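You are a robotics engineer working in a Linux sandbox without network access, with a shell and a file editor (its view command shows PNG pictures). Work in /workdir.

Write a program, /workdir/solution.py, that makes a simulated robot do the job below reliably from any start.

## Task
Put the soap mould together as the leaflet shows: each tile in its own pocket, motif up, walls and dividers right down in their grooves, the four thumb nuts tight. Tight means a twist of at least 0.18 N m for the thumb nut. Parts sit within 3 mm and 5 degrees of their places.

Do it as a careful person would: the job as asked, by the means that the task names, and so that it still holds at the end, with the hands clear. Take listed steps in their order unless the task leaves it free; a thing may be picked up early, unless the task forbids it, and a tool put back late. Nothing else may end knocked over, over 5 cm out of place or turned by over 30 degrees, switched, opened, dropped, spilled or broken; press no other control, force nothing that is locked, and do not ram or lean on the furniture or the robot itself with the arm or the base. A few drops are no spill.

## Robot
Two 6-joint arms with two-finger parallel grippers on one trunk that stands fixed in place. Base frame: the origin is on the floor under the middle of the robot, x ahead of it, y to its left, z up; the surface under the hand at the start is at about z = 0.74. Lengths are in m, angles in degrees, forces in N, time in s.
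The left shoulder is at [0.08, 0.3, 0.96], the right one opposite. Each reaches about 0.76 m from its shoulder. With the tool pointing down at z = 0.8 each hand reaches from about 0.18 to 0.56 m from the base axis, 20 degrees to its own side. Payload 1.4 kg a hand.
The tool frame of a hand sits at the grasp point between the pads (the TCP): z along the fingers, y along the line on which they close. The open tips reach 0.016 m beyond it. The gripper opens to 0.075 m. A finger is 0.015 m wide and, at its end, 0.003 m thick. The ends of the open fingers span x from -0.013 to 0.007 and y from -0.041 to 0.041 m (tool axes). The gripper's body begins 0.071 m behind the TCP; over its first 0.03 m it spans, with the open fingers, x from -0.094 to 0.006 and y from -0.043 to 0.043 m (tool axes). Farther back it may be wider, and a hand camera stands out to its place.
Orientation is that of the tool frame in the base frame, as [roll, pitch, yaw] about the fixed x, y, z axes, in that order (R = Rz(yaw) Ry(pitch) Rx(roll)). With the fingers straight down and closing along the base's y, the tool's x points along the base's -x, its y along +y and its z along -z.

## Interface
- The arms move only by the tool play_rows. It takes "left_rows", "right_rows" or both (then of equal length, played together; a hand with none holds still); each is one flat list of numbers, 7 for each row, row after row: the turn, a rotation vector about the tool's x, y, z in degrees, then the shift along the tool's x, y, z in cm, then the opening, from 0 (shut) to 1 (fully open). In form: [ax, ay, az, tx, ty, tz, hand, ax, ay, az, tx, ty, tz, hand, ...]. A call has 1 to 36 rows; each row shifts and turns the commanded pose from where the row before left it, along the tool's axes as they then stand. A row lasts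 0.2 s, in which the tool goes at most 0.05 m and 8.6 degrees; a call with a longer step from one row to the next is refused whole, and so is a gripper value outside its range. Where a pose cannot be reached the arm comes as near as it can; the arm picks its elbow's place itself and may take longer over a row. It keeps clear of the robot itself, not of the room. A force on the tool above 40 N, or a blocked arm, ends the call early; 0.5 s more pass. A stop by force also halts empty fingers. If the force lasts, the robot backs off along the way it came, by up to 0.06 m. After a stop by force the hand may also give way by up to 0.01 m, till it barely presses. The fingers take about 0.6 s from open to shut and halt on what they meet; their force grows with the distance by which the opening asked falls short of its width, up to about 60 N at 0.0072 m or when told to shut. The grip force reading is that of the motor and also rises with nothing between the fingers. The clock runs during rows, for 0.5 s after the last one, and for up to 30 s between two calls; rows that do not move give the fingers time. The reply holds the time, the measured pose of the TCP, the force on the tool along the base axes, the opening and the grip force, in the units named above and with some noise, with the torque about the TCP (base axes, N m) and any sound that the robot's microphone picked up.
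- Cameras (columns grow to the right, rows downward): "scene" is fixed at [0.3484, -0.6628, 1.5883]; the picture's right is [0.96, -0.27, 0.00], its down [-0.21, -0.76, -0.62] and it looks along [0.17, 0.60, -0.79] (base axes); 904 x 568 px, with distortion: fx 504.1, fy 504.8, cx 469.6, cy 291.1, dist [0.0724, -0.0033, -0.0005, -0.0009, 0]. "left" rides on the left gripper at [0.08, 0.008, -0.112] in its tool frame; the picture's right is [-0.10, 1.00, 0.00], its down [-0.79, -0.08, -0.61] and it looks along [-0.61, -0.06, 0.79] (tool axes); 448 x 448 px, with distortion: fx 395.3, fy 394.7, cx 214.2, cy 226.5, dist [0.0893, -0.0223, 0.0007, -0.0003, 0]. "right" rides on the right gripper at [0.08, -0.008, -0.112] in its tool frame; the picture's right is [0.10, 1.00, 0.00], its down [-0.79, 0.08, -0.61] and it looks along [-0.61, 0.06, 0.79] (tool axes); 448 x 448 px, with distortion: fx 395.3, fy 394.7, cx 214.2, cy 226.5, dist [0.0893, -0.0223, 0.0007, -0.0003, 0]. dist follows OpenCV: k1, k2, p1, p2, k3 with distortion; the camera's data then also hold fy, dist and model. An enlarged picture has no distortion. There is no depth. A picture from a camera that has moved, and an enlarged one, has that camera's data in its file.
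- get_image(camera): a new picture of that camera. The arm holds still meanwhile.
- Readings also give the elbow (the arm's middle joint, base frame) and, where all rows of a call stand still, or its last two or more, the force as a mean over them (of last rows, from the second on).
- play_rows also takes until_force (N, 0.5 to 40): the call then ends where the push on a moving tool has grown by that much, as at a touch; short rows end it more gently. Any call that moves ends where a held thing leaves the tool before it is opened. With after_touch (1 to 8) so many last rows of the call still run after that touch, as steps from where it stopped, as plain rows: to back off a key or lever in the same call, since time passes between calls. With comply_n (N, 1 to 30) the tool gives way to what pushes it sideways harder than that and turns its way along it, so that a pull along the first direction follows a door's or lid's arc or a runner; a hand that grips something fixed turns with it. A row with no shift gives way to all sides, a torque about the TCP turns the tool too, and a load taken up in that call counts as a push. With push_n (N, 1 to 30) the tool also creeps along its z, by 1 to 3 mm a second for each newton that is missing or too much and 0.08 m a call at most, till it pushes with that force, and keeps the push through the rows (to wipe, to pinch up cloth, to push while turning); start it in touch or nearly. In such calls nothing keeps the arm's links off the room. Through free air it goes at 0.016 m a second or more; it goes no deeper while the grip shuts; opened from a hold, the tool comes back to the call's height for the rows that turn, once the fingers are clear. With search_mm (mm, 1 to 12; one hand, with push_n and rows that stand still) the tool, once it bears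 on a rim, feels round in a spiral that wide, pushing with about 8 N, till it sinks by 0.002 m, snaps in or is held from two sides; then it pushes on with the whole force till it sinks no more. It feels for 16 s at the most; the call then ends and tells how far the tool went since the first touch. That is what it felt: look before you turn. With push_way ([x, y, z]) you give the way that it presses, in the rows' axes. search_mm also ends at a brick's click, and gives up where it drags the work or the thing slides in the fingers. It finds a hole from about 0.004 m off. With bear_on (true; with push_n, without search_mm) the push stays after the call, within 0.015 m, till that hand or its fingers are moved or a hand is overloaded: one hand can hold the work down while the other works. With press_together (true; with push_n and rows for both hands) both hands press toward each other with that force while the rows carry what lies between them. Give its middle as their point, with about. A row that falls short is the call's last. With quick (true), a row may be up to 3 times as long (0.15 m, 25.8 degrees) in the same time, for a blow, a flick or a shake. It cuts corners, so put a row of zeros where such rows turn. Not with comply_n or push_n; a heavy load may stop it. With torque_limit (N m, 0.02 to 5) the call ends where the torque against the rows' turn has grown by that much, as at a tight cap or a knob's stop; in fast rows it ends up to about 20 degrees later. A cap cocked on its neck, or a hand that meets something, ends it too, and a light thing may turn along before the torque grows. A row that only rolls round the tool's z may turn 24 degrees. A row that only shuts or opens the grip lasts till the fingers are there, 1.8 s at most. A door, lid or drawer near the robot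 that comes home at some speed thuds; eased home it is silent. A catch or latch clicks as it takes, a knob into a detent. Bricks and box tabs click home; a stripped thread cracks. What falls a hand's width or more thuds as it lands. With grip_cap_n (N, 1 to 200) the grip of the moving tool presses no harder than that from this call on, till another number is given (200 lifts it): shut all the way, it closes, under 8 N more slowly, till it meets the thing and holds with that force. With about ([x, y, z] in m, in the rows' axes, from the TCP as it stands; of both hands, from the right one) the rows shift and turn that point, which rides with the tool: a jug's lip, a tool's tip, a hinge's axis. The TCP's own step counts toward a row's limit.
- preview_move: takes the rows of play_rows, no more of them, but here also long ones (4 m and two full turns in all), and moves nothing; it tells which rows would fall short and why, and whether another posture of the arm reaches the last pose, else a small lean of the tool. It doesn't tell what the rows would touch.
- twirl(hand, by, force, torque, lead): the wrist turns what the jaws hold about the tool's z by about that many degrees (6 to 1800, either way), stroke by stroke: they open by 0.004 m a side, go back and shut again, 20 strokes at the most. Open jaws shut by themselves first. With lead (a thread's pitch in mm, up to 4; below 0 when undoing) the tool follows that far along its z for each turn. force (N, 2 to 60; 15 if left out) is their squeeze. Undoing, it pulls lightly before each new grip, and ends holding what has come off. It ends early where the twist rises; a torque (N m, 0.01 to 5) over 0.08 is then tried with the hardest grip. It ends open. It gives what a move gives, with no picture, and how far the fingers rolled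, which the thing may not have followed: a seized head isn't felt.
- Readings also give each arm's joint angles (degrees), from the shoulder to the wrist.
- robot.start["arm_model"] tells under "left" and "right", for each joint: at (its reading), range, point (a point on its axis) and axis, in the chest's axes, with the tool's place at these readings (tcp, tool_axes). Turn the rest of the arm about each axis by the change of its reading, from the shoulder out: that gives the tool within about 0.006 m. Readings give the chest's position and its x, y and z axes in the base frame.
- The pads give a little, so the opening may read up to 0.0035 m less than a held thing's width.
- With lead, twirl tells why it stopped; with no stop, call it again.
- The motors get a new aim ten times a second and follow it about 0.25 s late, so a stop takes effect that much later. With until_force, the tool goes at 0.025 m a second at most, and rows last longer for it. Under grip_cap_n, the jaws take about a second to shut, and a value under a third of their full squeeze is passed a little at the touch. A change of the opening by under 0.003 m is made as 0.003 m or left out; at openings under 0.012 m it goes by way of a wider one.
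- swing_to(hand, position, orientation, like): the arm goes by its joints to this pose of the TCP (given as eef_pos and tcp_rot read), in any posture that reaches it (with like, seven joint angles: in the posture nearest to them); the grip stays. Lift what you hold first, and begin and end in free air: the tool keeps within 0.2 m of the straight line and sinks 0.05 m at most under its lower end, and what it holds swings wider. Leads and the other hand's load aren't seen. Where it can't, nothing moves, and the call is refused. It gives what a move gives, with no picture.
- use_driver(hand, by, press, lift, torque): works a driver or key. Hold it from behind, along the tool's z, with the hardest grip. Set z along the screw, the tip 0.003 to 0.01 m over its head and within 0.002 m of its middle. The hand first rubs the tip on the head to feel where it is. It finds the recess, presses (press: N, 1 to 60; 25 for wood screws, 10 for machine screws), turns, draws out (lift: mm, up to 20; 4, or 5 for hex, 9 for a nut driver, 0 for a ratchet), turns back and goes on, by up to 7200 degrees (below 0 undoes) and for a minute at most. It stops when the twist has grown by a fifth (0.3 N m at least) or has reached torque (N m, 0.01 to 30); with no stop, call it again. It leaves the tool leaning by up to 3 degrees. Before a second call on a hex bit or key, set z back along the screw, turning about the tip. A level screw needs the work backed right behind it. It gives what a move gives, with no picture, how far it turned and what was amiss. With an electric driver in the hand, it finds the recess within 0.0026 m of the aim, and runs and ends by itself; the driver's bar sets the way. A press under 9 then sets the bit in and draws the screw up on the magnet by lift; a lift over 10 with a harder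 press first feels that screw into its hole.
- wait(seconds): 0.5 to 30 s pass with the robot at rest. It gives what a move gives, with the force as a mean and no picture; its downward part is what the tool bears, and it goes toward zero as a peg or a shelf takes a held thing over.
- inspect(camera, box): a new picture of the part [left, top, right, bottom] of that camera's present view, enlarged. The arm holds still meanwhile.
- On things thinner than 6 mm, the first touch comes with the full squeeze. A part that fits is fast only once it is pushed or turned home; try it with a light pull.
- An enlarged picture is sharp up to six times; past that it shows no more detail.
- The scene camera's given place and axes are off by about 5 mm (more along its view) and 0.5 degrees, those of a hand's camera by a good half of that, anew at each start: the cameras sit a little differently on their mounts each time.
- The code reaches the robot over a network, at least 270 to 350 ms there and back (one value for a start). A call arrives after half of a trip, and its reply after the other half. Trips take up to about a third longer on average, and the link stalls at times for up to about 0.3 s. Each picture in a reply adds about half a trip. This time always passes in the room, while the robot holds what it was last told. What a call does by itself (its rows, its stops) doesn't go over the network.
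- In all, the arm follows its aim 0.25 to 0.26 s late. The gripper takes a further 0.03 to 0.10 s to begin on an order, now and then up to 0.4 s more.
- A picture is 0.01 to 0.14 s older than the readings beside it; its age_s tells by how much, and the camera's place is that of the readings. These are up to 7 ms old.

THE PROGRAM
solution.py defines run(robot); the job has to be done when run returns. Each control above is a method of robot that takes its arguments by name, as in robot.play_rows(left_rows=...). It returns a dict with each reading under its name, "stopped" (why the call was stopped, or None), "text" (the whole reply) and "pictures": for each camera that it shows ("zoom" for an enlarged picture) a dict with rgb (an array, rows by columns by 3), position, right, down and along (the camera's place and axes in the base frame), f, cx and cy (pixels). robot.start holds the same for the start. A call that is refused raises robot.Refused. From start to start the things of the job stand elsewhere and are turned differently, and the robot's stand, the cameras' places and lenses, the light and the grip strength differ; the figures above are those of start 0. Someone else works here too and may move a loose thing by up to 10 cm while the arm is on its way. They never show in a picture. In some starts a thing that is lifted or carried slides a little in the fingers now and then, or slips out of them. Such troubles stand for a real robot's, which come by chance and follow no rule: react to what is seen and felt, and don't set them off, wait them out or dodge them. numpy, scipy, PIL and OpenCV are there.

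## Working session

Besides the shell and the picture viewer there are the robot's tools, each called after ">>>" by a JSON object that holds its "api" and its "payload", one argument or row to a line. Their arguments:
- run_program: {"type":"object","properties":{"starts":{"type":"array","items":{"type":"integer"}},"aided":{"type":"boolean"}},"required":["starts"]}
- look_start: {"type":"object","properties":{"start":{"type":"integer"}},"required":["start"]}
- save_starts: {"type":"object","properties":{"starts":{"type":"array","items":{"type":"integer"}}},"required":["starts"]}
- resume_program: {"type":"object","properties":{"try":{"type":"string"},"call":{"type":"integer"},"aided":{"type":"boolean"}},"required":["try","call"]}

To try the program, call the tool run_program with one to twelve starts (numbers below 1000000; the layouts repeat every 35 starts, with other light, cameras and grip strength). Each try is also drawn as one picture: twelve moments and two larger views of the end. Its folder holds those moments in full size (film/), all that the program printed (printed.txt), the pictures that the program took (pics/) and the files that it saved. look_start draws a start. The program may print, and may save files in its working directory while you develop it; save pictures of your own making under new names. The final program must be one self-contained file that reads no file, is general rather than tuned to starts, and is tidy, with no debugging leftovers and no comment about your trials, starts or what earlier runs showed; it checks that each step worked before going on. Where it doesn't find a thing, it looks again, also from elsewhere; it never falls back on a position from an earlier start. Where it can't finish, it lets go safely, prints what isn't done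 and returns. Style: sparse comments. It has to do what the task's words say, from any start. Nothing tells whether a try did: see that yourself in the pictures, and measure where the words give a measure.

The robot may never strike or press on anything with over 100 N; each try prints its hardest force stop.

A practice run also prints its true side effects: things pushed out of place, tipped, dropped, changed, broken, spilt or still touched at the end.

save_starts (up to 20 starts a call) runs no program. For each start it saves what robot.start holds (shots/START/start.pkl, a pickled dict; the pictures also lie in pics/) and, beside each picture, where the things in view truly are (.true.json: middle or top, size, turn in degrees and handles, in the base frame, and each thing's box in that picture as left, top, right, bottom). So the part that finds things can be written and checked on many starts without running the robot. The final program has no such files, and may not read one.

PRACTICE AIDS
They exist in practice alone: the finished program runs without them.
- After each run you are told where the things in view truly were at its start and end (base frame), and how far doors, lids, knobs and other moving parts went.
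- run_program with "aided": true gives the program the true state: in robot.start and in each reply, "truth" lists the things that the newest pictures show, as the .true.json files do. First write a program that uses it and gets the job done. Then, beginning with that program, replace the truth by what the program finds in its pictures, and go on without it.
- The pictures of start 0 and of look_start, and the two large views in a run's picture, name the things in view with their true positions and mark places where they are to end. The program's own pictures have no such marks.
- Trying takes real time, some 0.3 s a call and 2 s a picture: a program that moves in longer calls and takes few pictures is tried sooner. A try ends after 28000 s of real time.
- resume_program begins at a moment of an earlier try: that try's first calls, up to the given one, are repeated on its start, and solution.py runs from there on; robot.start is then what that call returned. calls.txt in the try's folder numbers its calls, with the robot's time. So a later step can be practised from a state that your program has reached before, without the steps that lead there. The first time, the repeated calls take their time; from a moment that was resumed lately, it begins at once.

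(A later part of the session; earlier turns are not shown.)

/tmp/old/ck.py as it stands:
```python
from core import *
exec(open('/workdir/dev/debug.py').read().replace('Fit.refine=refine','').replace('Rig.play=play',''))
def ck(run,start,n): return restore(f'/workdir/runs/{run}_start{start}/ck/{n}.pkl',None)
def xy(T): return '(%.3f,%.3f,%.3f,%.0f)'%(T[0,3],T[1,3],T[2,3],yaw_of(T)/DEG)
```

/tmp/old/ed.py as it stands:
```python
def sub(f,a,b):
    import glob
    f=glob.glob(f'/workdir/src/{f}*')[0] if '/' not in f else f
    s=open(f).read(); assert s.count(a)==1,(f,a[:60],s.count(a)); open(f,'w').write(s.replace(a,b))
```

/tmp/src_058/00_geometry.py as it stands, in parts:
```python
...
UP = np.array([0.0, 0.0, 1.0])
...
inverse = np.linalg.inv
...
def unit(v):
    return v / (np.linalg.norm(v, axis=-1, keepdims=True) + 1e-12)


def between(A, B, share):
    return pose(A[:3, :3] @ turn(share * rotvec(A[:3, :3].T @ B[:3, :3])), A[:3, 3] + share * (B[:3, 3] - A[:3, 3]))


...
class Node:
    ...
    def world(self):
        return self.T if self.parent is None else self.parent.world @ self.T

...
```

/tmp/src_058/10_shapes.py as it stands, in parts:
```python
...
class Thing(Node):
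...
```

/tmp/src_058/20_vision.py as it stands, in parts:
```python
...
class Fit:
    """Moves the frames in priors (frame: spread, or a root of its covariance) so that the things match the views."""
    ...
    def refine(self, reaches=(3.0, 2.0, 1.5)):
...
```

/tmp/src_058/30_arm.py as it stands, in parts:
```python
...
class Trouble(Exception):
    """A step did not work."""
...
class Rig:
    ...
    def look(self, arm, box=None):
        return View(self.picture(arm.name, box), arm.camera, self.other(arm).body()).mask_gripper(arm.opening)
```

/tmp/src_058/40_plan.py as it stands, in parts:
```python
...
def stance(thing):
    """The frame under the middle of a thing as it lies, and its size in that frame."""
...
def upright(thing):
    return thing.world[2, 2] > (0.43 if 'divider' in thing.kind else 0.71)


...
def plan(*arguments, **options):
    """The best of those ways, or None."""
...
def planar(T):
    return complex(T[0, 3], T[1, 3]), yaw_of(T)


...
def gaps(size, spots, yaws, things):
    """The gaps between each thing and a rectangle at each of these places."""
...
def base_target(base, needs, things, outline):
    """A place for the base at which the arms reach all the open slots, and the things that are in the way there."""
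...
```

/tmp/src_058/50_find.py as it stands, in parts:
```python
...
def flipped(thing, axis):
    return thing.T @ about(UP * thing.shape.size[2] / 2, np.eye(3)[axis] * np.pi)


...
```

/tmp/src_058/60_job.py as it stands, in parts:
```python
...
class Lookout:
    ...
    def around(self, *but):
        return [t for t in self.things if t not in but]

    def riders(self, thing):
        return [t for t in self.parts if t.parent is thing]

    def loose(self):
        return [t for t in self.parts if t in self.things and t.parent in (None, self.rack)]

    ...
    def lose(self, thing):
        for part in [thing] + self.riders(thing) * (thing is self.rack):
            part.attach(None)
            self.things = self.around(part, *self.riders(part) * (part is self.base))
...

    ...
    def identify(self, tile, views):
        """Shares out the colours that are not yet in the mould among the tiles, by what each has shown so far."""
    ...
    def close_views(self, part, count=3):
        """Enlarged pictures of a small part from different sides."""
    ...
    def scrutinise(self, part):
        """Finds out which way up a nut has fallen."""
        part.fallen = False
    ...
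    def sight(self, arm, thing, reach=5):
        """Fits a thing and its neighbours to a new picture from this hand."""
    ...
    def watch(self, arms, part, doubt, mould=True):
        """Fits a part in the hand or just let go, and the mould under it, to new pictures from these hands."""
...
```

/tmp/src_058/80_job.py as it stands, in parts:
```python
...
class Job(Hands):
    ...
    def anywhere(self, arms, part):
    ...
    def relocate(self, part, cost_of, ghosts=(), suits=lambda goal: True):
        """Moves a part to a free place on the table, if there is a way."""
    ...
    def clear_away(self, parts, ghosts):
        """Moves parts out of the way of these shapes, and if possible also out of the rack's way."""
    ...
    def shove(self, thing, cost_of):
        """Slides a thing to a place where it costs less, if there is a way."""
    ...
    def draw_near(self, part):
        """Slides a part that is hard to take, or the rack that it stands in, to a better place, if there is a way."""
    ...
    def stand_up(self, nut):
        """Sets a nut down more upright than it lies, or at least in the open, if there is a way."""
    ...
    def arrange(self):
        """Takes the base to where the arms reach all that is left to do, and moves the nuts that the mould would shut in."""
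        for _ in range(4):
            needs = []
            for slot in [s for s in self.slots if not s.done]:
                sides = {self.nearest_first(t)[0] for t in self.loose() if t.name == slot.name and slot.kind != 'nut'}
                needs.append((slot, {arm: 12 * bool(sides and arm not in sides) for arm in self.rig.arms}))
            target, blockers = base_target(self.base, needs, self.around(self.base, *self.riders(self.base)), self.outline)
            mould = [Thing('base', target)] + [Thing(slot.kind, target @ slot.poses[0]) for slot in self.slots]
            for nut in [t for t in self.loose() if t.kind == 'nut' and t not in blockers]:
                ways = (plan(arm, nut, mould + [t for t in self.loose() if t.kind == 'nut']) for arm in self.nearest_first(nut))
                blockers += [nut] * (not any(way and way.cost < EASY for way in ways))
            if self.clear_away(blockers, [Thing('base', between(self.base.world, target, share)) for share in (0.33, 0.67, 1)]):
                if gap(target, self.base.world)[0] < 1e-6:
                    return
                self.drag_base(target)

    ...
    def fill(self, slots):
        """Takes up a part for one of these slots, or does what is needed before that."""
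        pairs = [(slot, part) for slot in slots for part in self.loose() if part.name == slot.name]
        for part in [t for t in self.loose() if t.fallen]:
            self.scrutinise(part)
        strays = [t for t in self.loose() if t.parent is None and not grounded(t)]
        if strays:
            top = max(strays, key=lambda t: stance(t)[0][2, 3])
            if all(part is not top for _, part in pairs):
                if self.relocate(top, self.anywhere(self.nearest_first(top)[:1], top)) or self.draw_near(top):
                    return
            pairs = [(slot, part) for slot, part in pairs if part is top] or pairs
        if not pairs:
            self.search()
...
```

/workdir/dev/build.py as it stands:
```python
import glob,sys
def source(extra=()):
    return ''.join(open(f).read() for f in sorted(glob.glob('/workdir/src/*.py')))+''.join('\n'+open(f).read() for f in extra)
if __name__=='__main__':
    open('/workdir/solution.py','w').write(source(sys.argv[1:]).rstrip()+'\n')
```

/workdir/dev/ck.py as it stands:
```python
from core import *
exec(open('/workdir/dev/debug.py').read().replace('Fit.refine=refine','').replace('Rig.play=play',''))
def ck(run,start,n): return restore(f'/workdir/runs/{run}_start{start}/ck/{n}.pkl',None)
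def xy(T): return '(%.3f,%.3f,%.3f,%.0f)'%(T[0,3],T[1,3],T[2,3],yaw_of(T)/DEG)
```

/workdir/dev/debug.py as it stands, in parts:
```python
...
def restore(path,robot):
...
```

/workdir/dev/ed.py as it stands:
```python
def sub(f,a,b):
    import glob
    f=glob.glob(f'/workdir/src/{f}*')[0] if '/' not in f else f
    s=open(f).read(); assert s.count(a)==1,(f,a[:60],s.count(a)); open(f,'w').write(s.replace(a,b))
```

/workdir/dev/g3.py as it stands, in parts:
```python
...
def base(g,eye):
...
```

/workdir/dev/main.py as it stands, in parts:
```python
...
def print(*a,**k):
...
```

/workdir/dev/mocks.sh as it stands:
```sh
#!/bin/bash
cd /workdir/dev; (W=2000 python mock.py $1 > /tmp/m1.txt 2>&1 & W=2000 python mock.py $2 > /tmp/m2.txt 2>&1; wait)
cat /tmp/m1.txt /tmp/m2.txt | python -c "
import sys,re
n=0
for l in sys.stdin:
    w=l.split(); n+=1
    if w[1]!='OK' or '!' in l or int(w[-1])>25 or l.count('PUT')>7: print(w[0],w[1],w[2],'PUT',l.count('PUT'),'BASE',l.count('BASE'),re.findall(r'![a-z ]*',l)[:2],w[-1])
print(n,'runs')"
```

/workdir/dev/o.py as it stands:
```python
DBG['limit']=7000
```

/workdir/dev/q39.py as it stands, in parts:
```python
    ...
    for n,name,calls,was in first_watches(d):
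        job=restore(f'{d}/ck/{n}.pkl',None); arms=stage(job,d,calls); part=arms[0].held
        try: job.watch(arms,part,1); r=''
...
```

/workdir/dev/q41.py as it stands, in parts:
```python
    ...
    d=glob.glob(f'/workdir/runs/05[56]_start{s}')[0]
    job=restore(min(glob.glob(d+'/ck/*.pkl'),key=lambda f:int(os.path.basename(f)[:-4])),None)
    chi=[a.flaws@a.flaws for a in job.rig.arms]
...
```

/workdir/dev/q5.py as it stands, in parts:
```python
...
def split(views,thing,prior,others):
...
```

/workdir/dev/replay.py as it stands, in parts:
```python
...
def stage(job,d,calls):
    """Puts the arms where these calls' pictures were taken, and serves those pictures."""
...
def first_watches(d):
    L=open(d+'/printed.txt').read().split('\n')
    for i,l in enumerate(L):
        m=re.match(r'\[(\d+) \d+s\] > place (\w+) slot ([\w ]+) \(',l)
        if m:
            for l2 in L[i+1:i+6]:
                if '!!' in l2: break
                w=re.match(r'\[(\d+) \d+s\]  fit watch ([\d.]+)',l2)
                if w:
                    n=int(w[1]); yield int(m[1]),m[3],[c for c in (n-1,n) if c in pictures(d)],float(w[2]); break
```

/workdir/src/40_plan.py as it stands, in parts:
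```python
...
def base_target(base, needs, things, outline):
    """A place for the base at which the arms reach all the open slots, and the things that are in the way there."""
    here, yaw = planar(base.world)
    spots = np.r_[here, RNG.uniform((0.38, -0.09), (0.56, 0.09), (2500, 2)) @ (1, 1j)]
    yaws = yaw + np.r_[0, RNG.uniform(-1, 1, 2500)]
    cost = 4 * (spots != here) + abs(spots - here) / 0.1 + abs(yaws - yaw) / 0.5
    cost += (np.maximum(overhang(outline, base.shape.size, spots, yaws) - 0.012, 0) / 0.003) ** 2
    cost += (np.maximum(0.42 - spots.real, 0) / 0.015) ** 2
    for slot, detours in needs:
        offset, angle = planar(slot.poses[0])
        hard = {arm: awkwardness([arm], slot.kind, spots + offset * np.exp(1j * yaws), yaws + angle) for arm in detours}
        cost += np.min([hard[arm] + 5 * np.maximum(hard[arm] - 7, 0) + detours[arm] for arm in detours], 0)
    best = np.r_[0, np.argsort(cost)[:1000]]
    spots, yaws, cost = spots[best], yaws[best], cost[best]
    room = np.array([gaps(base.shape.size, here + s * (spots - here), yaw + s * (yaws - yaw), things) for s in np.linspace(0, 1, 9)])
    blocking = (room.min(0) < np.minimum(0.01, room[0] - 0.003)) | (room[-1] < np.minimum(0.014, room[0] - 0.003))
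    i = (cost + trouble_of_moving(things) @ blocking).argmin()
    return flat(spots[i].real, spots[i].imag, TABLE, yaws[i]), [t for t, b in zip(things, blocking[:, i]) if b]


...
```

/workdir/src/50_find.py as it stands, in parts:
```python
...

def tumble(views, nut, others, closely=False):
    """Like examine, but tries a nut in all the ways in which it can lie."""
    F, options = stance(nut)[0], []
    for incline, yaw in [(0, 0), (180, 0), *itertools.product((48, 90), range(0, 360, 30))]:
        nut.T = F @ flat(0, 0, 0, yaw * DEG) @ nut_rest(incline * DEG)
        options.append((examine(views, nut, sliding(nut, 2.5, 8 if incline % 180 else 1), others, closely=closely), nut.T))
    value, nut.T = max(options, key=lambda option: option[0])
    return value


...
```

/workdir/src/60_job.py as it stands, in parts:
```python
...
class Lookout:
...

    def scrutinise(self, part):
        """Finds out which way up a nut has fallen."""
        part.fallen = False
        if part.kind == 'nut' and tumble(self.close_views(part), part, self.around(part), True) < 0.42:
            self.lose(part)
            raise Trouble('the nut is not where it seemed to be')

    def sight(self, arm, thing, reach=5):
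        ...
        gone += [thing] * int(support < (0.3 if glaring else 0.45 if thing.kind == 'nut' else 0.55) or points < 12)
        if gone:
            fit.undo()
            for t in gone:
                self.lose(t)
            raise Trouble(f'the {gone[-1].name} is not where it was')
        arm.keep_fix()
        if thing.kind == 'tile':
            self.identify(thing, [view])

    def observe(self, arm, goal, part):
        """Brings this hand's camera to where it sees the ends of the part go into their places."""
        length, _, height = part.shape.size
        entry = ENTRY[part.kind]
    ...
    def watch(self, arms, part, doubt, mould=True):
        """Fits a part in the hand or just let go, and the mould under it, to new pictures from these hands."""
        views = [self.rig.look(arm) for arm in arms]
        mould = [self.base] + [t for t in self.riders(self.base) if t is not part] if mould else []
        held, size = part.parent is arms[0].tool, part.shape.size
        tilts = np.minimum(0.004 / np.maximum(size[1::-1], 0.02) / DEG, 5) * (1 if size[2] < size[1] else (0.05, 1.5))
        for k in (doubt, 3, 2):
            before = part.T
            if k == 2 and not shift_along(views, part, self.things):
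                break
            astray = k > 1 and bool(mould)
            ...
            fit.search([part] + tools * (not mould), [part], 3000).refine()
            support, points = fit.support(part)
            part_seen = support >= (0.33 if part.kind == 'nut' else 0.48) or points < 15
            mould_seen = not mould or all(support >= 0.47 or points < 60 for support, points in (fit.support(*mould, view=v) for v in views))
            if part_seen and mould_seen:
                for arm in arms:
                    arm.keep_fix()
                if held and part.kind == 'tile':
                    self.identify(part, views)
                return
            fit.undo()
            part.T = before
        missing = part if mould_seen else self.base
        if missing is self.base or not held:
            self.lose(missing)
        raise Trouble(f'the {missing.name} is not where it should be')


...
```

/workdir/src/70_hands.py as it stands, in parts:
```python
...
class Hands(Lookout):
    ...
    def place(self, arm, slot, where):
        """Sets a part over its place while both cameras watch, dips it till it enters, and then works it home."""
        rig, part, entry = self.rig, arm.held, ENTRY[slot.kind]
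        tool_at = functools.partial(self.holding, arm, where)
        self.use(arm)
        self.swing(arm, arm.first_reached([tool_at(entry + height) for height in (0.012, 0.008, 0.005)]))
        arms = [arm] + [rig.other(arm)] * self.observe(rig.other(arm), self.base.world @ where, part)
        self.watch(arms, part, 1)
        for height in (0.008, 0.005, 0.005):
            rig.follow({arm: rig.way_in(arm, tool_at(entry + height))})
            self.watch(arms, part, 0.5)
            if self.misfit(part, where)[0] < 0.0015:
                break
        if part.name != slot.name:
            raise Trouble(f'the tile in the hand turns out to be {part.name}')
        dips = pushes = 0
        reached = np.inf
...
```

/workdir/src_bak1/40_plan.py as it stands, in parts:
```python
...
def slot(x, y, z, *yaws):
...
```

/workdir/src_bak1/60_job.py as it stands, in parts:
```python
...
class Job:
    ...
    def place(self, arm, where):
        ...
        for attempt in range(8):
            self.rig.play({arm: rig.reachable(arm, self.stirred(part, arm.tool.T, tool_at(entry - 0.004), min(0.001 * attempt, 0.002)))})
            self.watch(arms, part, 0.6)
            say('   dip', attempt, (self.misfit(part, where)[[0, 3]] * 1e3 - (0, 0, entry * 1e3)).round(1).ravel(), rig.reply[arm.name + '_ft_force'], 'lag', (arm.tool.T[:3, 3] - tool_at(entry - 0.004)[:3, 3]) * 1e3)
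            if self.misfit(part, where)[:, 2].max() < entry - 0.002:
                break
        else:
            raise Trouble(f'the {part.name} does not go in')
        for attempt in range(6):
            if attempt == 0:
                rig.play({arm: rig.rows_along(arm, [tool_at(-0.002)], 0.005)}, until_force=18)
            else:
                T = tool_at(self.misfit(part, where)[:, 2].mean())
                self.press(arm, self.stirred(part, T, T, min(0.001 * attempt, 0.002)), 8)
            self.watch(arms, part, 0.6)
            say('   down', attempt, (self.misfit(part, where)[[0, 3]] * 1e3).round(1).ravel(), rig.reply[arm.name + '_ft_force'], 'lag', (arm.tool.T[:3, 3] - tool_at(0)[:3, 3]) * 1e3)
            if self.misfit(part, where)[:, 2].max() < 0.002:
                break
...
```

```bash
cd /workdir && sed -n 330,480p src/40_plan.py; sed -n 528,606p src/40_plan.py; W=170 bash dev/lg.sh 058 237 104 153
```

```text
    @functools.lru_cache(maxsize=None)
    def give(k, g):
        cloud = hand_points(widths[g] + 0.003)
        return 1 if goals is None else clearance(ends[k, g], cloud, others, table=False) * (clearance(ends[k, g], cloud, []) > -0.0005)

    for k, l, g in zip(*np.unravel_index(np.argsort(total, None)[:np.isfinite(total).sum()], total.shape)):
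        room, opening = take(l, g)
        if room > 0.0003 and give(k, g) > 0:
            crowding = (max(0.005 - room, 0) / 0.002) ** 2 + (max(0.003 - give(k, g), 0) / 0.0015) ** 2
            yield Plan(arm, part, lying.world[:3, :3], grasps[g], leans[l], widths[g], opening, goals and goals[k],
                       total[k, l, g], total[k, l, g] + crowding)
        if take.cache_info().misses + give.cache_info().misses > 1200:
            return


def plan(*arguments, **options):
    """The best of those ways, or None."""
    best = None
    for way in plans(*arguments, **options):
        if best and way.least > best.cost - 0.3:
            break
        best = way if not best or way.cost < best.cost else best
    return best


def handover(giver, taker, part, things, goals, entry):
    """A way for one hand to take a part as it lies, one for the other hand to take it over, and the part's pose meanwhile."""
    gives = list(itertools.islice(plans(giver, part, things), 40))
    takes = list(itertools.islice(plans(taker, part, things, goals, entry, offered=True), 60)) if gives else []
    meetings = np.array([pose(turn(unit(RNG.normal(size=3)) * np.pi * RNG.random() ** 0.4), p) @ shift(z=-part.shape.size[2] / 2)
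                         for p in RNG.uniform((0.38, -0.14, TABLE + 0.11), (0.55, 0.14, TABLE + 0.27), (3000, 3))])

    @functools.lru_cache(maxsize=None)
    def ease(way):
        return way.arm.ease(way.arm.solve([meetings @ way.grasp, meetings @ way.grasp @ shift(z=-0.05)])).min(0)

    tried = 0
    for give, take in sorted(itertools.product(gives, takes), key=lambda pair: pair[0].cost + pair[1].cost):
        hand = hand_things(give.grasp, give.width) + hand_things(give.grasp, give.opening)
        if min(clearance(shift(z=9) @ take.grasp, hand_points(w), [Thing(t.kind, shift(z=9) @ t.T) for t in hand])
               for w in (take.width, take.opening)) < 0.003:
            continue
        both = np.minimum(ease(give), ease(take))
        for i in np.argsort(meetings[:, 2, 3] - np.minimum(both, 16 * DEG))[:30]:
            if both[i] > 8 * DEG and clearance(meetings[i], PART_POINTS[part.kind], [t for t in things if t is not part], 0.02) > 0.015 and all(
                    clearance(meetings[i] @ a.grasp, hand_points(a.opening), things + b.arm.limbs(b.arm.solve(meetings[i] @ b.grasp))) > 0.01
                    for a, b in ((give, take), (take, give))):
                return give, take, meetings[i]
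        tried += 1
        if tried == 15:
            break
    return None


class Slot:
    """A place in the base's frame: what goes there, and the poses that it may have."""

    def __init__(self, name, x, y, z, *yaws):
        self.name, self.kind = name, 'tile' if name in POCKETS else name
        self.poses = [flat(x * MM, y * MM, z * MM, yaw * DEG) for yaw in yaws]
        self.part, self.tight = None, False

    @property
    def done(self):
        return self.part is not None and (self.tight or self.kind != 'nut')


NUT_SEAT, PITCH = (PLATE + 60) * MM, MM / (2 * np.pi)


def leaflet():
    return [
        [Slot(colour, x, y, PLATE - POCKET_DEPTH, 90, -90) for colour, (x, y) in sorted(POCKETS.items(), key=lambda p: abs(p[1][0]))],
        [Slot('long wall', 0, y, PLATE, 180 * (y > 0)) for y in (83.5, -83.5)],
        [Slot('end wall', x, 0, PLATE, np.sign(x) * 90) for x in (89, -89)],
        [Slot('long divider', 0, 0, PLATE, 0, 180)],
        [Slot('cross divider', x, 0, PLATE, 90, -90) for x in (28.5, -28.5)],
        [Slot('bar', x, 0, PLATE + 50, 90, -90) for x in (104, -104)],
        [Slot('nut', x, y, STUD_TOP - ENTRY['nut'] / MM, *range(0, 360, 20)) for x, y in STUDS],
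    ]


def nut_pose(nut, yaw, tilt):
    return tip_pose(yaw, tilt, nut.world[:3, 3] + UP * GRIPS['nut'][0] * MM, 0.006)


def strokes(arms, nut):
    """The arm and tilt that turn a nut farthest in one stroke; the headings at which strokes begin and end, and the hand comes down."""
    options = []
    for arm, tilt, bend in itertools.product(arms, np.array([0, 8, 15, 22, 30, 36]) * DEG, (8 * DEG, 14 * DEG)):
        yaws = np.angle(planar(nut.world)[0] - complex(*arm.foot[:2])) + np.arange(150, -150, -3) * DEG
        poses = np.array([nut_pose(nut, yaw, tilt) for yaw in yaws])
        q = arm.solve([poses, raised(poses, HOVER)])
        on, over = arm.ease(q)
        good = (on > 4 * DEG) & (q[0, :, 2] > STRAIGHTEST + bend) & off_deck(poses, 0.003)
        for fine, run in itertools.groupby(range(len(yaws)), good.__getitem__):
            run = list(run)
            entry = max(run[:len(run) // 2 + 1], key=lambda i: min(over[i], 5 * DEG))
            if fine and len(run) > 10 and over[entry] > -2 * DEG:
                worth = 3 * DEG * len(run) - 1.5 * tilt + 6 * bend + 0.3 * whim(nut)
                options.append((worth, arm, tilt, yaws[run[0]], yaws[run[-1]], yaws[entry]))
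    if not options:
        raise Trouble('no hand can turn a nut there')
    return max(options, key=lambda option: option[0])[1:]


# ---------------------------------------------------------------- moving things about on the table (places are complex numbers)

def planar(T):
    return complex(T[0, 3], T[1, 3]), yaw_of(T)


def footprint(thing):
    F, size = stance(thing)
    return apply(F, grid((-size[0] / 2, size[0] / 2), (-size[1] / 2, size[1] / 2), (0, 0), step=0.012))[:, :2] @ (1, 1j)


def gaps(size, spots, yaws, things):
    """The gaps between each thing and a rectangle at each of these places."""
    rows = np.zeros((len(things), len(spots)))
    for row, thing in zip(rows, things):
        local = (footprint(thing) - spots[:, None]) * np.exp(-1j * (yaws + 0 * spots.real))[:, None]
        row[:] = np.hypot(np.maximum(abs(local.real) - size[0] / 2, 0), np.maximum(abs(local.imag) - size[1] / 2, 0)).min(1)
    return rows


def border(things):
    """The outline, anticlockwise, of the part of the table that the things lie on, with a margin to the left and right."""
    points = np.concatenate([footprint(t) + side for t in things for side in (0.05j, -0.05j)])
    return cv2.convexHull(np.c_[points.real, points.imag].astype(np.float32))[:, 0] @ (1, 1j)


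def overhang(outline, size, spots, yaws):
    ends = spots[:, None] + np.exp(1j * (yaws + 0 * spots.real))[:, None] * (np.array(rectangle(*size[:2])) @ (1, 1j))
    sides = np.roll(outline, -1) - outline
    return -((ends[..., None] - outline) * np.conj(sides) / abs(sides)).imag.min((1, 2))


def awkwardness(arms, kind, spots, yaws, limit=0.48):
    """How hard it is to reach a part at these places: the tool can lean out along the part, but not across it."""
    out = np.array([spots - complex(*arm.foot[:2]) for arm in arms])
    gain = 0.035 if kind == 'nut' else 0.14 * abs(np.cos(np.angle(out) - yaws)) ** 1.3
    return (np.maximum((abs(out) - gain).min(0) - limit, 0) / 0.012) ** 2 + (np.maximum(0.3 - spots.real, 0) / 0.015) ** 2


def trouble_of_moving(things):
    return np.array([1e4 if t.parent else {'nut': 2, 'tile': 3, 'bar': 8, 'end wall': 15, 'long wall': 15}.get(t.kind, 1e4) for t in things])


def base_target(base, needs, things, outline):
    wanted = np.array([0.06 if t.kind == 'base' else 0.04 if stance(t)[1][2] > 0.03 else 0.025 for t in others])[:, None]
    room = gaps(size, spots, yaws, others)
    cost += np.where(room.min(0) > 0.012, ((np.maximum(1 - room / wanted, 0) / 0.2) ** 2).max(0), np.inf)
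    return [flat(spots[i].real, spots[i].imag, TABLE, yaws[i]) @ inverse(F) @ part.world for i in np.argsort(cost)[:40] if cost[i] < 50]


def touching(arm, points, count):
    """Poses in which the shut fingertips' lowest corner is at one of the points."""
    spots = RNG.choice(points, count)
    azimuth, tilt, roll = RNG.uniform((-0.7, 0, -2), (0.7, 0.95, 2), (count, 3)).T
    azimuth += np.arctan2(*(spots - arm.foot).T[1::-1])
    poses = np.array([downward(a, t) @ flat(0, 0, 0, r) for a, t, r in zip(azimuth, tilt, roll)])
    tips = poses[:, :3, :3] @ TIPS.T
    poses[:, :3, 3] = spots - tips[np.arange(count), :, tips[:, 2].argmin(1)]
    return poses, tilt


def contacts(arm, thing, riders):
    """Points for the fingertips behind a divider or an end, with the way to pull from there, or on top, with none."""
    F, size = stance(thing)
    if riders:
        back = F[:3, 1] * np.sign(F[:3, 1] @ (F[:3, 3] - arm.foot))
        first = min((t.world[:3, 3] - F[:3, 3]) @ back for t in riders)
        if first < 0.02:
            yield np.array([F[:3, 3] + back * (first + d) + UP * 0.041 + F[:3, 0] * s
                            for d in (0.016, 0.02, 0.024) for s in (-0.006, 0, 0.006)]), complex(*-back[:2])
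    for end in () if grounded(thing) else (1, -1):
        points = apply(F, grid((0.008, 0.016), (-0.008, 0.008), (0, 0), step=0.004) * end + size / 2 * (end, 0, 1))
        yield np.maximum(np.vstack([points - UP * depth for depth in (0.008, 0.011)]), (0, -1, TABLE + 0.002)), complex(*-end * F[:2, 0])
    inner = size[:2] / 2 - np.minimum(size[:2] / 2, (0.022, 0.01))
    patch = grid(*np.outer(np.minimum(inner, 0.008), (-1, 1)), (size[2],) * 2, step=0.004)
    for x, y in itertools.product(*(np.arange(-n, n + 1) * 0.037 for n in inner // 0.037)):
        yield apply(F, patch + (x, y, 0)), 0


def trailing(lever, radius, pulls):
    """How far a thing's middle moves, and how far it turns, when it is dragged by a point at this lever."""
    angle = np.angle(lever * np.conj(pulls))
    turns = 2 * np.arctan(np.tan(angle / 2) * np.exp(-abs(lever * pulls) / (radius ** 2 + abs(lever) ** 2))) - angle
    return pulls + lever * (1 - np.exp(1j * turns)), turns


def slide_plan(arm, thing, riders, points, hook, things, outline, cost_of):
    """A lower cost; the touch with shut fingers at one of the points and the move that give it; what is in the way."""
    poses, tilt = touching(arm, points, 4000)
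    start, effort, cloud = strain(arm, poses, 0.02), (tilt / 0.35) ** 2, hand_points(0)
    good = np.argsort(start + effort)[:min(np.isfinite(start).sum(), 700)]
    if not len(good):
        return None
    poses, start, effort = poses[good], start[good], effort[good]
    F, size = stance(thing)
    here, yaw = planar(F)
    others = [t for t in things if t is not thing and t not in riders]
    headings = np.angle(hook) + RNG.uniform(-1, 1, 1500) * (np.pi if not hook else 0.3 * bool(riders))
    pulls = np.r_[0, RNG.uniform(0.02, 0.24, 1500) * np.exp(1j * headings)]
    lever = (complex(*points.mean(0)[:2]) - here) * (not hook)
    course = [trailing(lever, np.hypot(*size[:2]) / 2, s * pulls) for s in np.linspace(0, 1, 9)]
    moves, turns = course[-1]
    room = np.min([[gaps(stance(t)[1], planar(stance(t)[0])[0] + m, yaw + a, others) for m, a in course] for t in [thing] + riders], 0)
    blocking = room.min(0) < np.minimum(0.012, room[0] - 0.002)
    crowding = np.where(blocking, 0, np.maximum(0.03 - room[-1], 0) / 0.01).max(0) ** 2
    cost = cost_of(moves, turns) + abs(pulls) / 0.15 + 3 * abs(turns) + crowding + trouble_of_moving(others) @ blocking
    cost += 0 if grounded(thing) else 9 * np.exp(-abs(moves) / 0.04)
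    beyond = overhang(outline, size, here + moves, yaw + turns)
    cost[beyond > max(beyond[0], 0) + 0.02] = np.inf
    free = functools.lru_cache(None)(lambda i: clearance(raised(poses[i], 0.003), cloud, things) > (0.003 if hook else 0.001))
    better = [k for k in np.argsort(cost) if cost[k] < 0.8 * cost[0] - 0.5]
    for k in [better[int(rank) - 1] for rank in np.unique(np.geomspace(1, len(better), 24).round())] if better else ():
        staying = [t for t, b in zip(others, blocking[:, k]) if not b]
        pull = np.array([pulls[k].real, pulls[k].imag, 0])
        if not grounded(thing) and in_sight(F[:3, 3] + 99 * (pull + UP * 0.4 * abs(pulls[k])), inner_points(thing), staying).mean() < 0.9:
            continue
        ways = np.array([shift(*s * pull) @ poses for s in (0.25, 0.5, 0.75, 1)])
        total = np.maximum(strain(arm, ways[1::2], 0.02).max(0), start) + effort
        for i in itertools.islice(filter(free, np.argsort(total)[:np.isfinite(total).sum()]), 12):
            if all(clearance(T, cloud, [DECK, *staying], table=False) > 0.004 for T in ways[:, i]):
                move = shift(moves[k].real, moves[k].imag) @ about(F[:3, 3], UP * turns[k])
                return cost[k] + total[i] / 4 + abs(lever) / 0.05, inverse(thing.world) @ poses[i], move, [t for t in others if t not in staying]
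    return None
[104 225s] > put_down left (0.429,0.447,0.740,26)
[106 235s] fit watch 0.95/59 nut 0.95/59 [0.5 -0.6 -0.5 -0.4 -0.5 0 ]
[111 239s] fit sight 0.82/87 long wall 0.00/0 [0 0 0 0 0 0.]|long wall 0.88/25 [-0.4 -1.7 0 0 0 0.1]|nut 0.80/61 [1. 0.9 0 0 0 0.3] [0.3 -0.1 -1.8 0 -0.1 0.1]
[111 239s] > pick left nut(0.488,0.063,0.752,168) cost 7.7 lean 0 tilt 90 at 6 open 21
[113 243s] fit sight 0.55/584 base 0.53/524 [-0.1 -0.3 0 0 0 0 ]|nut 0.73/60 [1.3 0 0 0 -2.3 0 ] [-0.8 0 -0.6 -0.2 0.3 0.2]
[118 247s] !! in pick the hand does not get down to the nut
[118 247s] > recover
[120 248s] > search
[128 263s] > lose nut(0.487,0.063,0.752,166)
[128 266s] found LOST []
[128 266s] > arrange
[128 266s] > pick right nut(0.308,-0.123,0.740,-0) cost 0.0 lean 0 tilt 5 at -0 open 42
[131 273s] fit sight 0.73/88 purple 0.61/25 [0 -0.4 0 0 0 0.1]|nut 0.78/62 [2.1 0.5 0 0 0 -0.2] [0.3 0 0.4 0 0 0 ]
[133 275s] fit sight 0.74/87 purple 0.60/24 [0.1 0.2 0 0 0 -0.1]|nut 0.79/62 [0 -0.1 0 0 0 -0.1] [-0.1 0.1 0.1 0 0 0 ]
[138 279s] > put_down right (0.438,-0.294,0.740,-53)
[140 284s] fit watch 0.89/62 nut 0.89/62 [0.5 0.5 -1. 0.5 -0.6 0 ]
[144 288s] fit sight 0.79/290 blue 0.83/68 [0 -0.1 0 0 0 0.3]|pink 0.77/42 [-0.3 0.3 0 0 0 -0.1]|purple 0.73/19 [0 0.4 0 0 0 -0.2] [0.2 0.1 -0.7 0.1 0.1 0 ]
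[144 294s] > scrutinise nut(0.481,0.074,0.752,126)
[153 308s] > pick right orange(0.503,-0.473,0.740,73) cost 4.5 lean 0 tilt 30 at 7 open 68
```

```bash
cd /workdir/dev && ls ../runs/058_start237/ck | sort -n | tr '\n' ' '; cat > q42.py <<'E'
from ck import *
for n in (128,144,400):
    job=ck('058',237,n)
    nut=min([t for t in job.loose() if t.kind=='nut'],key=lambda t:abs(planar(t.world)[0]-complex(.48,.07)))
    print(n,xy(stance(nut)[0]),'axis',nut.world[:3,2],'gap',gaps(job.base.shape.size,np.array([planar(job.base.world)[0]]),planar(job.base.world)[1],[nut]),nut.handled,nut.fallen)
    for arm in job.rig.arms:
        w=plan(arm,nut,job.things); print(' ',arm.name,w and (round(w.cost,1),w.width,w.opening))
    for name in ('pick','put_down','slide','drag_base'):
        setattr(job,name,lambda *a,name=name: print('   ->',name,[xy(x) for x in a if isinstance(x,np.ndarray)]))
    print(' relocate',job.relocate(nut,job.anywhere(job.rig.arms,nut)))
    print(' stand_up',job.stand_up(nut))
    print(' shove',job.shove(nut,lambda arm,m,t: 20*np.exp(-abs(m)/0.05)))
    needs=[(slot,{arm:0 for arm in job.rig.arms}) for slot in job.slots if not slot.done]
    T,b=base_target(job.base,needs,job.around(job.base,*job.riders(job.base)),job.outline); print(' target',xy(T),[t.name+xy(t.world) for t in b])
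E
python q42.py
```

```text
63.pkl 95.pkl 128.pkl 144.pkl 162.pkl 176.pkl 186.pkl 200.pkl 209.pkl 236.pkl 247.pkl 271.pkl 286.pkl 293.pkl 310.pkl 327.pkl 335.pkl 355.pkl 365.pkl 391.pkl 400.pkl 128 (0.489,0.080,0.740,126) axis [0.81 0.59 0.  ] gap [[0.]] 2 True
  left None
  right None
 relocate False
 stand_up False
   -> slide ['(-0.001,0.028,0.006,-5)', '(-0.063,-0.195,0.000,0)']
 shove True
 target (0.436,-0.008,0.740,-86) []
144 (0.489,0.080,0.740,126) axis [0.81 0.59 0.  ] gap [[0.]] 2 True
  left None
  right None
 relocate False
 stand_up False
   -> slide ['(-0.001,0.028,0.007,-11)', '(-0.067,-0.193,0.000,0)']
 shove True
 target (0.447,-0.010,0.740,-85) []
400 (0.488,0.081,0.740,127) axis [0.8 0.6 0. ] gap [[0.]] 2 False
  left None
  right None
 relocate False
 stand_up False
   -> slide ['(-0.004,0.028,0.007,-0)', '(-0.132,-0.157,0.000,0)']
 shove True
 target (0.440,0.003,0.740,-84) []
```

```bash
cd /workdir && PYTHONPATH=dev python - <<'E'
from ed import sub
sub('50','''def tumble(views, nut''','''def markings(views, thing, others):
    """How much the views speak for the grooves, slots and holes that a part should show as it lies."""
    fit, half = Fit(views, [thing], {}, others, spacing=2).refine(()), thing.shape.size / 2
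    for e in fit.edges:
        e.weight = e.weight * ((abs(e.local - UP * half[2]) < half - 0.0005).sum(1) > 1)
    support, points = fit.support()
    return (support - 0.35) * points


def tumble(views, nut''')
E
cat > dev/q43.py <<'E'
from replay import *
import sys
def sights(d):
    L=open(d+'/printed.txt').read().split('\n'); cks=sorted(int(f.split('/')[-1][:-4]) for f in glob.glob(d+'/ck/*.pkl'))
    for i,l in enumerate(L):
        m=re.match(r'\[(\d+) \d+s\] > pick (\w+) (\w+ (?:wall|divider))\(([-\d.]+),([-\d.]+),([-\d.]+).* open (\d+)',l)
        if m and int(m[1]) in cks:
            ns=[]
            for l2 in L[i+1:i+8]:
                w=re.match(r'\[(\d+) \d+s\]  fit sight',l2)
                if w: ns.append(int(w[1]))
                elif 'TEXT' not in l2: break
            yield int(m[1]),m[3],np.array(m.group(4,5,6),float),int(m[7])/1e3,sorted(set(ns))
for d in sys.argv[1:]:
    for n,kind,p,opening,ns in sights(d):
        job=restore(f'{d}/ck/{n}.pkl',None); part=min([t for t in job.parts if t.kind==kind],key=lambda t:np.linalg.norm(t.world[:3,3]-p)); out=[]
        if part.parent is job.rack: continue
        for c in ns:
            arm,=stage(job,d,[c]); arm.opening=opening
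            try: job.sight(arm,part)
            except Trouble as e: out.append('lost'); break
            v=job.rig.look(arm); a=markings([v],part,job.things); T=part.T
            part.T=flipped(part,2 if 'wall' in kind and upright(part) else 0); b=markings([v],part,job.things); part.T=T
            out.append('%.1f/%.1f'%(a,b))
        print(d[-12:],n,kind.replace(' ','_'),'up' if upright(part) else 'lying',*out,flush=True)
E
cd dev; export OMP_NUM_THREADS=1 OPENBLAS_NUM_THREADS=1; (python q43.py /workdir/runs/058_start* /workdir/runs/052_start* /workdir/runs/042_start* > /tmp/a.txt 2>/tmp/ea &  python q43.py /workdir/runs/05[56]_start* /workdir/runs/048_start* > /tmp/b.txt 2>/tmp/eb; wait); tail -3 /tmp/ea /tmp/eb; cat /tmp/a.txt /tmp/b.txt > /tmp/marks.txt; grep lying /tmp/marks.txt; python - <<'E'
import numpy as np,collections
R=collections.defaultdict(list)
for l in open('/tmp/marks.txt'):
    w=l.split()
    if w[3]=='up':
        for x in w[4:]:
            if '/' in x: a,b=map(float,x.split('/')); R[w[2]].append(a-b); (a-b<1) and print(l.strip())
for k,v in R.items(): print(k,len(v),np.percentile(v,[0,1,5,25,50]).round(1))
E
```

```text
058_start238 419 end_wall lying -0.0/26.6 -0.0/24.5 -0.0/27.7
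058_start238 839 long_divider lying 48.0/-36.0 43.4/-44.1
052_start206 374 long_wall lying 141.7/-0.0 143.9/-0.0
042_start107 370 long_wall lying 139.9/-0.0 138.9/-0.0
042_start109 413 end_wall lying -0.0/-21.7 -0.0/-21.4
042_start109 458 end_wall lying 25.3/-0.0
042_start112 537 cross_divider lying 27.6/-17.5 26.3/-17.8
042_start114 349 long_wall lying 225.1/-0.0
042_start114 445 end_wall lying 53.2/-0.0 57.2/-0.0
042_start114 603 cross_divider lying 38.4/-17.1 37.9/-18.8
056_start222 349 long_wall lying -0.0/-84.4 -0.0/-88.2
056_start222 370 long_wall lying -0.0/-88.7 -0.0/-87.4
056_start225 1343 long_divider lying 54.0/-42.4 51.4/-41.0
056_start225 1372 long_divider lying 41.9/-32.3 40.7/-33.3
056_start225 1403 long_divider lying 51.6/-31.8
048_start155 388 long_wall lying -0.0/-72.2 -0.0/-71.1
048_start155 486 end_wall lying 30.1/-0.0 31.7/-0.0
058_start230 377 end_wall up 6.5/2.9 5.9/24.3
058_start231 318 long_wall up 30.0/40.8
058_start232 359 end_wall up 3.1/-3.9 -3.7/-4.2
058_start233 333 long_wall up 29.8/3.7 27.1/101.8
058_start234 252 long_wall up 29.8/35.5 26.5/28.4
058_start234 252 long_wall up 29.8/35.5 26.5/28.4
058_start234 363 end_wall up 9.1/24.7 9.4/3.0
058_start235 402 end_wall up 6.2/24.1 4.8/0.3 4.3/-6.2
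058_start236 320 long_wall up 23.0/15.1 25.2/37.0
058_start236 393 end_wall up -5.9/-2.8
058_start238 353 end_wall up 5.0/1.2 7.8/17.9
058_start238 387 end_wall up 10.3/-6.8 10.2/24.0
058_start239 384 end_wall up 6.4/5.5 5.2/25.1
058_start239 384 end_wall up 6.4/5.5 5.2/25.1
052_start175 257 long_wall up 24.0/87.5 28.2/6.9
052_start176 240 long_wall up 30.6/65.5
052_start199 364 end_wall up 7.0/18.1
052_start202 380 end_wall up 9.3/-2.6 -6.3/-3.1
052_start205 732 end_wall up 7.0/19.2
052_start209 409 end_wall up 8.2/39.3
042_start106 307 long_wall up 25.6/-9.5 31.5/30.8
042_start106 432 end_wall up 6.9/25.5 6.9/-2.1
042_start107 348 long_wall up 25.0/-2.4 25.8/16.5 25.0/39.6
042_start109 362 long_wall up 21.6/59.3 24.9/48.1
042_start109 362 long_wall up 21.6/59.3 24.9/48.1
042_start109 381 long_wall up 29.6/37.6 29.5/6.4
042_start110 549 end_wall up 9.2/-0.5 8.5/11.8
042_start110 568 end_wall up 8.8/-2.4 8.4/9.1
042_start114 324 long_wall up 16.1/7.0 15.2/20.6
/042_start76 446 long_wall up 26.3/84.4 27.8/50.1
/042_start76 446 long_wall up 26.3/84.4 27.8/50.1
/042_start76 560 end_wall up 6.1/-21.3 4.5/42.4 4.8/6.2
/042_start76 560 end_wall up 6.1/-21.3 4.5/42.4 4.8/6.2
/042_start99 324 long_wall up 28.8/-12.9 17.2/32.7
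055_start211 277 long_wall up 29.1/29.6
055_start212 329 long_wall up 24.0/-18.0 24.9/101.3
055_start213 58 long_wall up 30.1/60.8 26.9/12.8
055_start213 464 end_wall up 4.9/14.3 6.6/13.3
055_start213 464 end_wall up 4.9/14.3 6.6/13.3
055_start214 379 end_wall up -2.4/-2.8 0.6/-3.3
055_start215 339 long_wall up 17.6/11.7 16.3/78.0
055_start215 409 end_wall up 4.8/8.0
055_start216 330 long_wall up 23.8/64.1 28.2/0.3
055_start217 368 end_wall up 7.3/-2.5 1.5/6.1 4.7/4.2
055_start217 368 end_wall up 7.3/-2.5 1.5/6.1 4.7/4.2
055_start219 387 long_wall up 28.3/10.2 31.7/85.4
056_start222 315 long_wall up 18.8/-3.7 26.3/90.4 22.1/36.1
056_start222 315 long_wall up 18.8/-3.7 26.3/90.4 22.1/36.1
056_start222 415 end_wall up 3.9/4.9 7.7/2.8 5.7/-4.8
056_start224 388 end_wall up 9.5/2.0 7.7/-7.5 10.1/22.2
056_start225 545 long_wall up 25.5/-7.4 29.3/82.7 29.3/82.4
056_start225 545 long_wall up 25.5/-7.4 29.3/82.7 29.3/82.4
056_start225 874 end_wall up 6.9/10.5 5.3/-9.7
056_start225 1116 end_wall up 3.5/6.5
056_start225 1326 long_divider up -9.1/-7.4 -12.1/-13.3
056_start226 637 end_wall up 2.5/-15.3 5.9/44.9 6.7/40.3
056_start226 637 end_wall up 2.5/-15.3 5.9/44.9 6.7/40.3
056_start227 382 end_wall up 5.3/-1.1 4.5/7.0
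056_start228 368 end_wall up 4.7/-1.9 -8.0/-2.8
056_start229 348 long_wall up 39.3/-1.6 45.4/69.1
048_start152 462 end_wall up 1.9/8.5 1.8/10.6
048_start152 462 end_wall up 1.9/8.5 1.8/10.6
048_start153 401 end_wall up 5.9/0.7 2.4/38.3
048_start155 368 long_wall up 18.9/10.9 15.6/15.4
048_start155 470 end_wall up 6.1/6.7
048_start157 436 end_wall up 5.9/-1.6 6.9/-2.1 -3.6/-1.0
048_start158 445 end_wall up 6.5/22.8 5.8/2.7 6.1/4.4
048_start162 394 end_wall up 10.9/2.2 10.0/24.3
048_start165 417 end_wall up 5.8/3.5 5.8/8.5
long_wall 234 [-76.4 -63.9 -32.2  19.   33.9]
end_wall 257 [-39.  -34.6 -12.5   4.5   9.6]
long_divider 9 [-1.7 -1.5 -0.5  5.2  7.2]tail: option used in invalid context -- 3
```

```bash
cd /workdir && cat > dev/q44.py <<'E'
from replay import *
import sys
for d in sys.argv[1:]:
    for n,name,calls,was in first_watches(d):
        if 'wall' not in name and 'divider' not in name: continue
        job=restore(f'{d}/ck/{n}.pkl',None); arms=stage(job,d,calls); part=arms[0].held
        try: job.watch(arms,part,1)
        except Trouble as e: print(d[-12:],n,name.replace(' ','_'),'lost'); continue
        if len(arms)<2: continue
        v=job.rig.look(arms[1]); a=markings([v],part,job.things); T=part.T
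        part.T=flipped(part,2 if 'wall' in name else 0); b=markings([v],part,job.things); part.T=T
        print(d[-12:],n,name.replace(' ','_'),'%.1f/%.1f'%(a,b),'facing %.2f'%(unit(v.camera.world[:3,3]-part.world[:3,3])@part.world[:3,1]),flush=True)
E
cd dev; export OMP_NUM_THREADS=1 OPENBLAS_NUM_THREADS=1; (python q44.py /workdir/runs/058_start* /workdir/runs/052_start* > /tmp/a.txt 2>/tmp/ea &  python q44.py /workdir/runs/05[56]_start* > /tmp/b.txt 2>/tmp/eb; wait); cat /tmp/ea /tmp/eb; cat /tmp/a.txt /tmp/b.txt > /tmp/marks2.txt; python - <<'E'
import numpy as np,collections
R=collections.defaultdict(list)
for l in open('/tmp/marks2.txt'):
    w=l.split()
    if '/' in w[3]: a,b=map(float,w[3].split('/')); R[w[2]].append(a-b); (a-b<8) and print(l.strip())
    else: print(l.strip())
for k,v in R.items(): print(k,len(v),np.percentile(v,[0,1,5,25,50]).round(1))
E
```

```text
058_start230 354 end_wall -0.0/-6.1 facing -0.94
058_start231 399 end_wall -0.0/-6.3 facing -0.94
058_start231 429 end_wall 3.3/-0.0 facing 0.93
058_start232 369 end_wall -0.0/-7.4 facing -0.94
058_start232 396 end_wall 7.5/-0.0 facing 0.92
058_start232 499 cross_divider -1.1/-8.4 facing 0.94
058_start234 337 end_wall -0.0/-5.7 facing -0.83
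058_start235 376 end_wall -0.0/-4.8 facing -0.93
058_start236 400 end_wall -0.0/-4.5 facing -0.89
058_start238 444 end_wall -7.0/0.1 facing 0.92
052_start175 335 end_wall -0.0/-5.8 facing -0.83
052_start176 315 end_wall -0.4/-7.1 facing -0.85
052_start177 372 end_wall -0.0/-6.0 facing -0.91
052_start199 341 end_wall -0.0/-4.2 facing -0.90
052_start202 390 end_wall -0.0/-5.4 facing -0.91
052_start203 328 end_wall 3.1/-0.0 facing 0.95
052_start205 709 end_wall -0.0/-5.7 facing -0.89
052_start208 319 end_wall -0.0/-6.5 facing -0.92
052_start209 385 end_wall -0.0/-6.1 facing -0.26
055_start210 345 end_wall -0.0/-1.4 facing -0.94
055_start211 349 end_wall -0.0/-7.1 facing -0.79
055_start211 383 end_wall 7.2/-0.0 facing 0.93
055_start212 456 end_wall 1.0/-0.0 facing 0.93
055_start213 438 end_wall -0.0/-6.1 facing -0.93
055_start214 390 end_wall -0.0/-7.2 facing -0.93
055_start215 386 end_wall -0.0/-3.8 facing -0.44
055_start216 448 end_wall -0.2/6.4 facing -0.08
055_start216 469 end_wall lost
055_start218 415 end_wall -0.0/-5.1 facing -0.89
055_start219 429 end_wall -0.0/-5.4 facing -0.39
056_start220 405 end_wall -0.0/-7.7 facing -0.91
056_start221 311 end_wall -0.0/-5.9 facing -0.88
056_start222 468 end_wall -0.0/-7.2 facing -0.47
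056_start223 388 end_wall -0.0/-3.1 facing -0.57
056_start224 368 end_wall -0.0/-5.4 facing -0.89
056_start224 402 end_wall 6.7/-0.0 facing 0.94
056_start225 839 end_wall -0.0/-5.3 facing -0.35
056_start225 1045 end_wall 6.1/-0.0 facing 0.94
056_start226 558 end_wall -0.2/-8.2 facing -0.41
056_start227 394 end_wall 6.9/-0.0 facing 0.94
056_start227 424 end_wall 0.1/-7.8 facing -0.93
056_start228 380 end_wall -0.0/-7.7 facing -0.83
056_start229 452 end_wall -0.0/-5.4 facing -0.93
long_wall 88 [28.2 30.2 34.1 51.8 67.8]
end_wall 88 [-7.1 -6.7  3.1  6.1  8.8]
long_divider 50 [17.8 19.5 23.3 27.5 30.6]
cross_divider 76 [ 7.3  8.4 10.9 14.4 16. ]
```

```bash
cd /workdir && grep -n "fallen" src/[678]*.py | cut -c1-170; PYTHONPATH=dev python - <<'E'
from ed import sub
sub('50','''def tumble(views, nut''','''def turn_round(view, part, others):
    """Turns a fallen wall or divider round if a view of its broad face shows that it lies the other way; tells whether it does."""
    before = part.T
    if part.fallen and part.shape.size[2] > 0.03 and abs(unit(view.camera.world[:3, 3] - part.world[:3, 3]) @ part.world[:3, 1]) > 0.5:
        value = markings([view], part, others)
        part.T = flipped(part, 2 if 'wall' in part.kind and upright(part) else 0)
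        if markings([view], part, others) < value + 3.5:
            part.T = before
    return part.T is not before


def tumble(views, nut''')
sub('50','''def markings(views, thing, others):
    """How much the views speak for the grooves, slots and holes that a part should show as it lies."""
    fit, half = Fit(views, [thing], {}, others, spacing=2).refine(()), thing.shape.size / 2
''','''def markings(view, part, others):
    """How much a view speaks for the grooves and slots that a part should show as it lies."""
    fit, half = Fit([view], [part], {}, others, spacing=2).refine(()), part.shape.size / 2
''')
sub('50','value = markings([view], part, others)','value = markings(view, part, others)')
sub('50','if markings([view], part, others) <','if markings(view, part, others) <')
sub('60','''    def scrutinise(self, part):
        """Finds out which way up a nut has fallen."""
        part.fallen = False
        if part.kind == 'nut' and tumble(self.close_views(part), part, self.around(part), True) < 0.42:
            self.lose(part)
''','''    def scrutinise(self, nut):
        """Finds out which way up a nut has fallen."""
        nut.fallen = False
        if tumble(self.close_views(nut), nut, self.around(nut), True) < 0.42:
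            self.lose(nut)
''')
sub('80','''        for part in [t for t in self.loose() if t.fallen]:
            self.scrutinise(part)
''','''        for nut in [t for t in self.loose() if t.fallen and t.kind == 'nut']:
            self.scrutinise(nut)
''')
sub('60','''            self.identify(thing, [view])

''','''            self.identify(thing, [view])
        elif turn_round(view, thing, self.things):
            raise Trouble(f'the {thing.name} lies the other way round')

''')
sub('60','''to new pictures from these hands."""
        views = [self.rig.look(arm) for arm in arms]''','''to new pictures from these hands, and gives those."""
        views = [self.rig.look(arm) for arm in arms]''')
sub('60','''                    self.identify(part, views)
                return
''','''                    self.identify(part, views)
                return views
''')
sub('70','''        self.watch(arms, part, 1)
        for height in (0.008''','''        if turn_round(self.watch(arms, part, 1)[-1], part, self.things):
            arm.way.grasp, arm.way.attitude = inverse(part.T), part.world[:3, :3]
            raise Trouble(f'the {part.name} is the wrong way round')
        for height in (0.008''')
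sub('40','''    room = np.array([gaps(base.shape.size, here + s * (spots - here), yaw + s * (yaws - yaw), things) for s in np.linspace(0, 1, 9)])
    blocking = (room.min(0) < np.minimum(0.01, room[0] - 0.003)) | (room[-1] < np.minimum(0.014, room[0] - 0.003))
''','''    room = np.array([gaps(base.shape.size - 0.012, here + s * (spots - here), yaw + s * (yaws - yaw), things) for s in np.linspace(0, 1, 9)])
    blocking = (room.min(0) < np.minimum(0.016, room[0] - 0.003)) | (room[-1] < np.minimum(0.02, room[0] - 0.003))
''')
sub('80','''        for _ in range(4):
            needs = []''','''        for attempt in range(6):
            needs = []''')
sub('80','''            if self.clear_away(blockers, [Thing('base', between(self.base.world, target, share)) for share in (0.33, 0.67, 1)]):
                if gap''','''            ghosts = [Thing('base', between(self.base.world, target, share)) for share in (0.33, 0.67, 1)]
            stuck = [part for part in blockers if not self.clear_away([part], ghosts)]
            if attempt > 3 or not any(self.draw_near(part) for part in stuck):
                if gap''')
E
grep -n "def arrange" -A22 src/80_job.py
```

```text
src/60_job.py:181:    def recognise(self, views, fallen, least):
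src/60_job.py:188:            self.things += find_rack(views, rack, dividers(), self.things, int(fallen))
src/60_job.py:189:        for y in RACK_SLOTS if fallen and rack in self.things else ():
src/60_job.py:192:        for slot in [slot for slot in self.due() if fallen and not slot.part and base in self.things]:
src/60_job.py:196:        for thing in detect(views, wanted, self.things, fallen):
src/60_job.py:203:                thing.fallen = fallen
src/60_job.py:249:        """Finds out which way up a nut has fallen."""
src/60_job.py:250:        part.fallen = False
src/80_job.py:154:        for part in [t for t in self.loose() if t.fallen]:
84:    def arrange(self):
85-        """Takes the base to where the arms reach all that is left to do, and moves the nuts that the mould would shut in."""
86-        for attempt in range(6):
87-            needs = []
88-            for slot in [s for s in self.slots if not s.done]:
89-                sides = {self.nearest_first(t)[0] for t in self.loose() if t.name == slot.name and slot.kind != 'nut'}
90-                needs.append((slot, {arm: 12 * bool(sides and arm not in sides) for arm in self.rig.arms}))
91-            target, blockers = base_target(self.base, needs, self.around(self.base, *self.riders(self.base)), self.outline)
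92-            mould = [Thing('base', target)] + [Thing(slot.kind, target @ slot.poses[0]) for slot in self.slots]
93-            for nut in [t for t in self.loose() if t.kind == 'nut' and t not in blockers]:
94-                ways = (plan(arm, nut, mould + [t for t in self.loose() if t.kind == 'nut']) for arm in self.nearest_first(nut))
95-                blockers += [nut] * (not any(way and way.cost < EASY for way in ways))
96-            ghosts = [Thing('base', between(self.base.world, target, share)) for share in (0.33, 0.67, 1)]
97-            stuck = [part for part in blockers if not self.clear_away([part], ghosts)]
98-            if attempt > 3 or not any(self.draw_near(part) for part in stuck):
99-                if gap(target, self.base.world)[0] < 1e-6:
100-                    return
101-                self.drag_base(target)
102-
103-    def deliver(self, arm, slots):
104-        """Puts the part in this hand into one of the slots, or else down on the table."""
105-        def easiest(goals):
106-            poses = np.array(goals).reshape(-1, 4, 4) @ inverse(part.T)
```

```bash
cd /workdir; grep -n "scrutinise\|watch" dev/mock.py | head; bash dev/mocks.sh "0 27" "28 30" 2>&1 | tail -8 | cut -c1-200; echo "DBG['until']=lambda job: sum(s.done for s in job.slots)>=11" > dev/o.py && python dev/build.py dev/debug.py dev/main.py dev/o.py
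```

```text
4 runs
```

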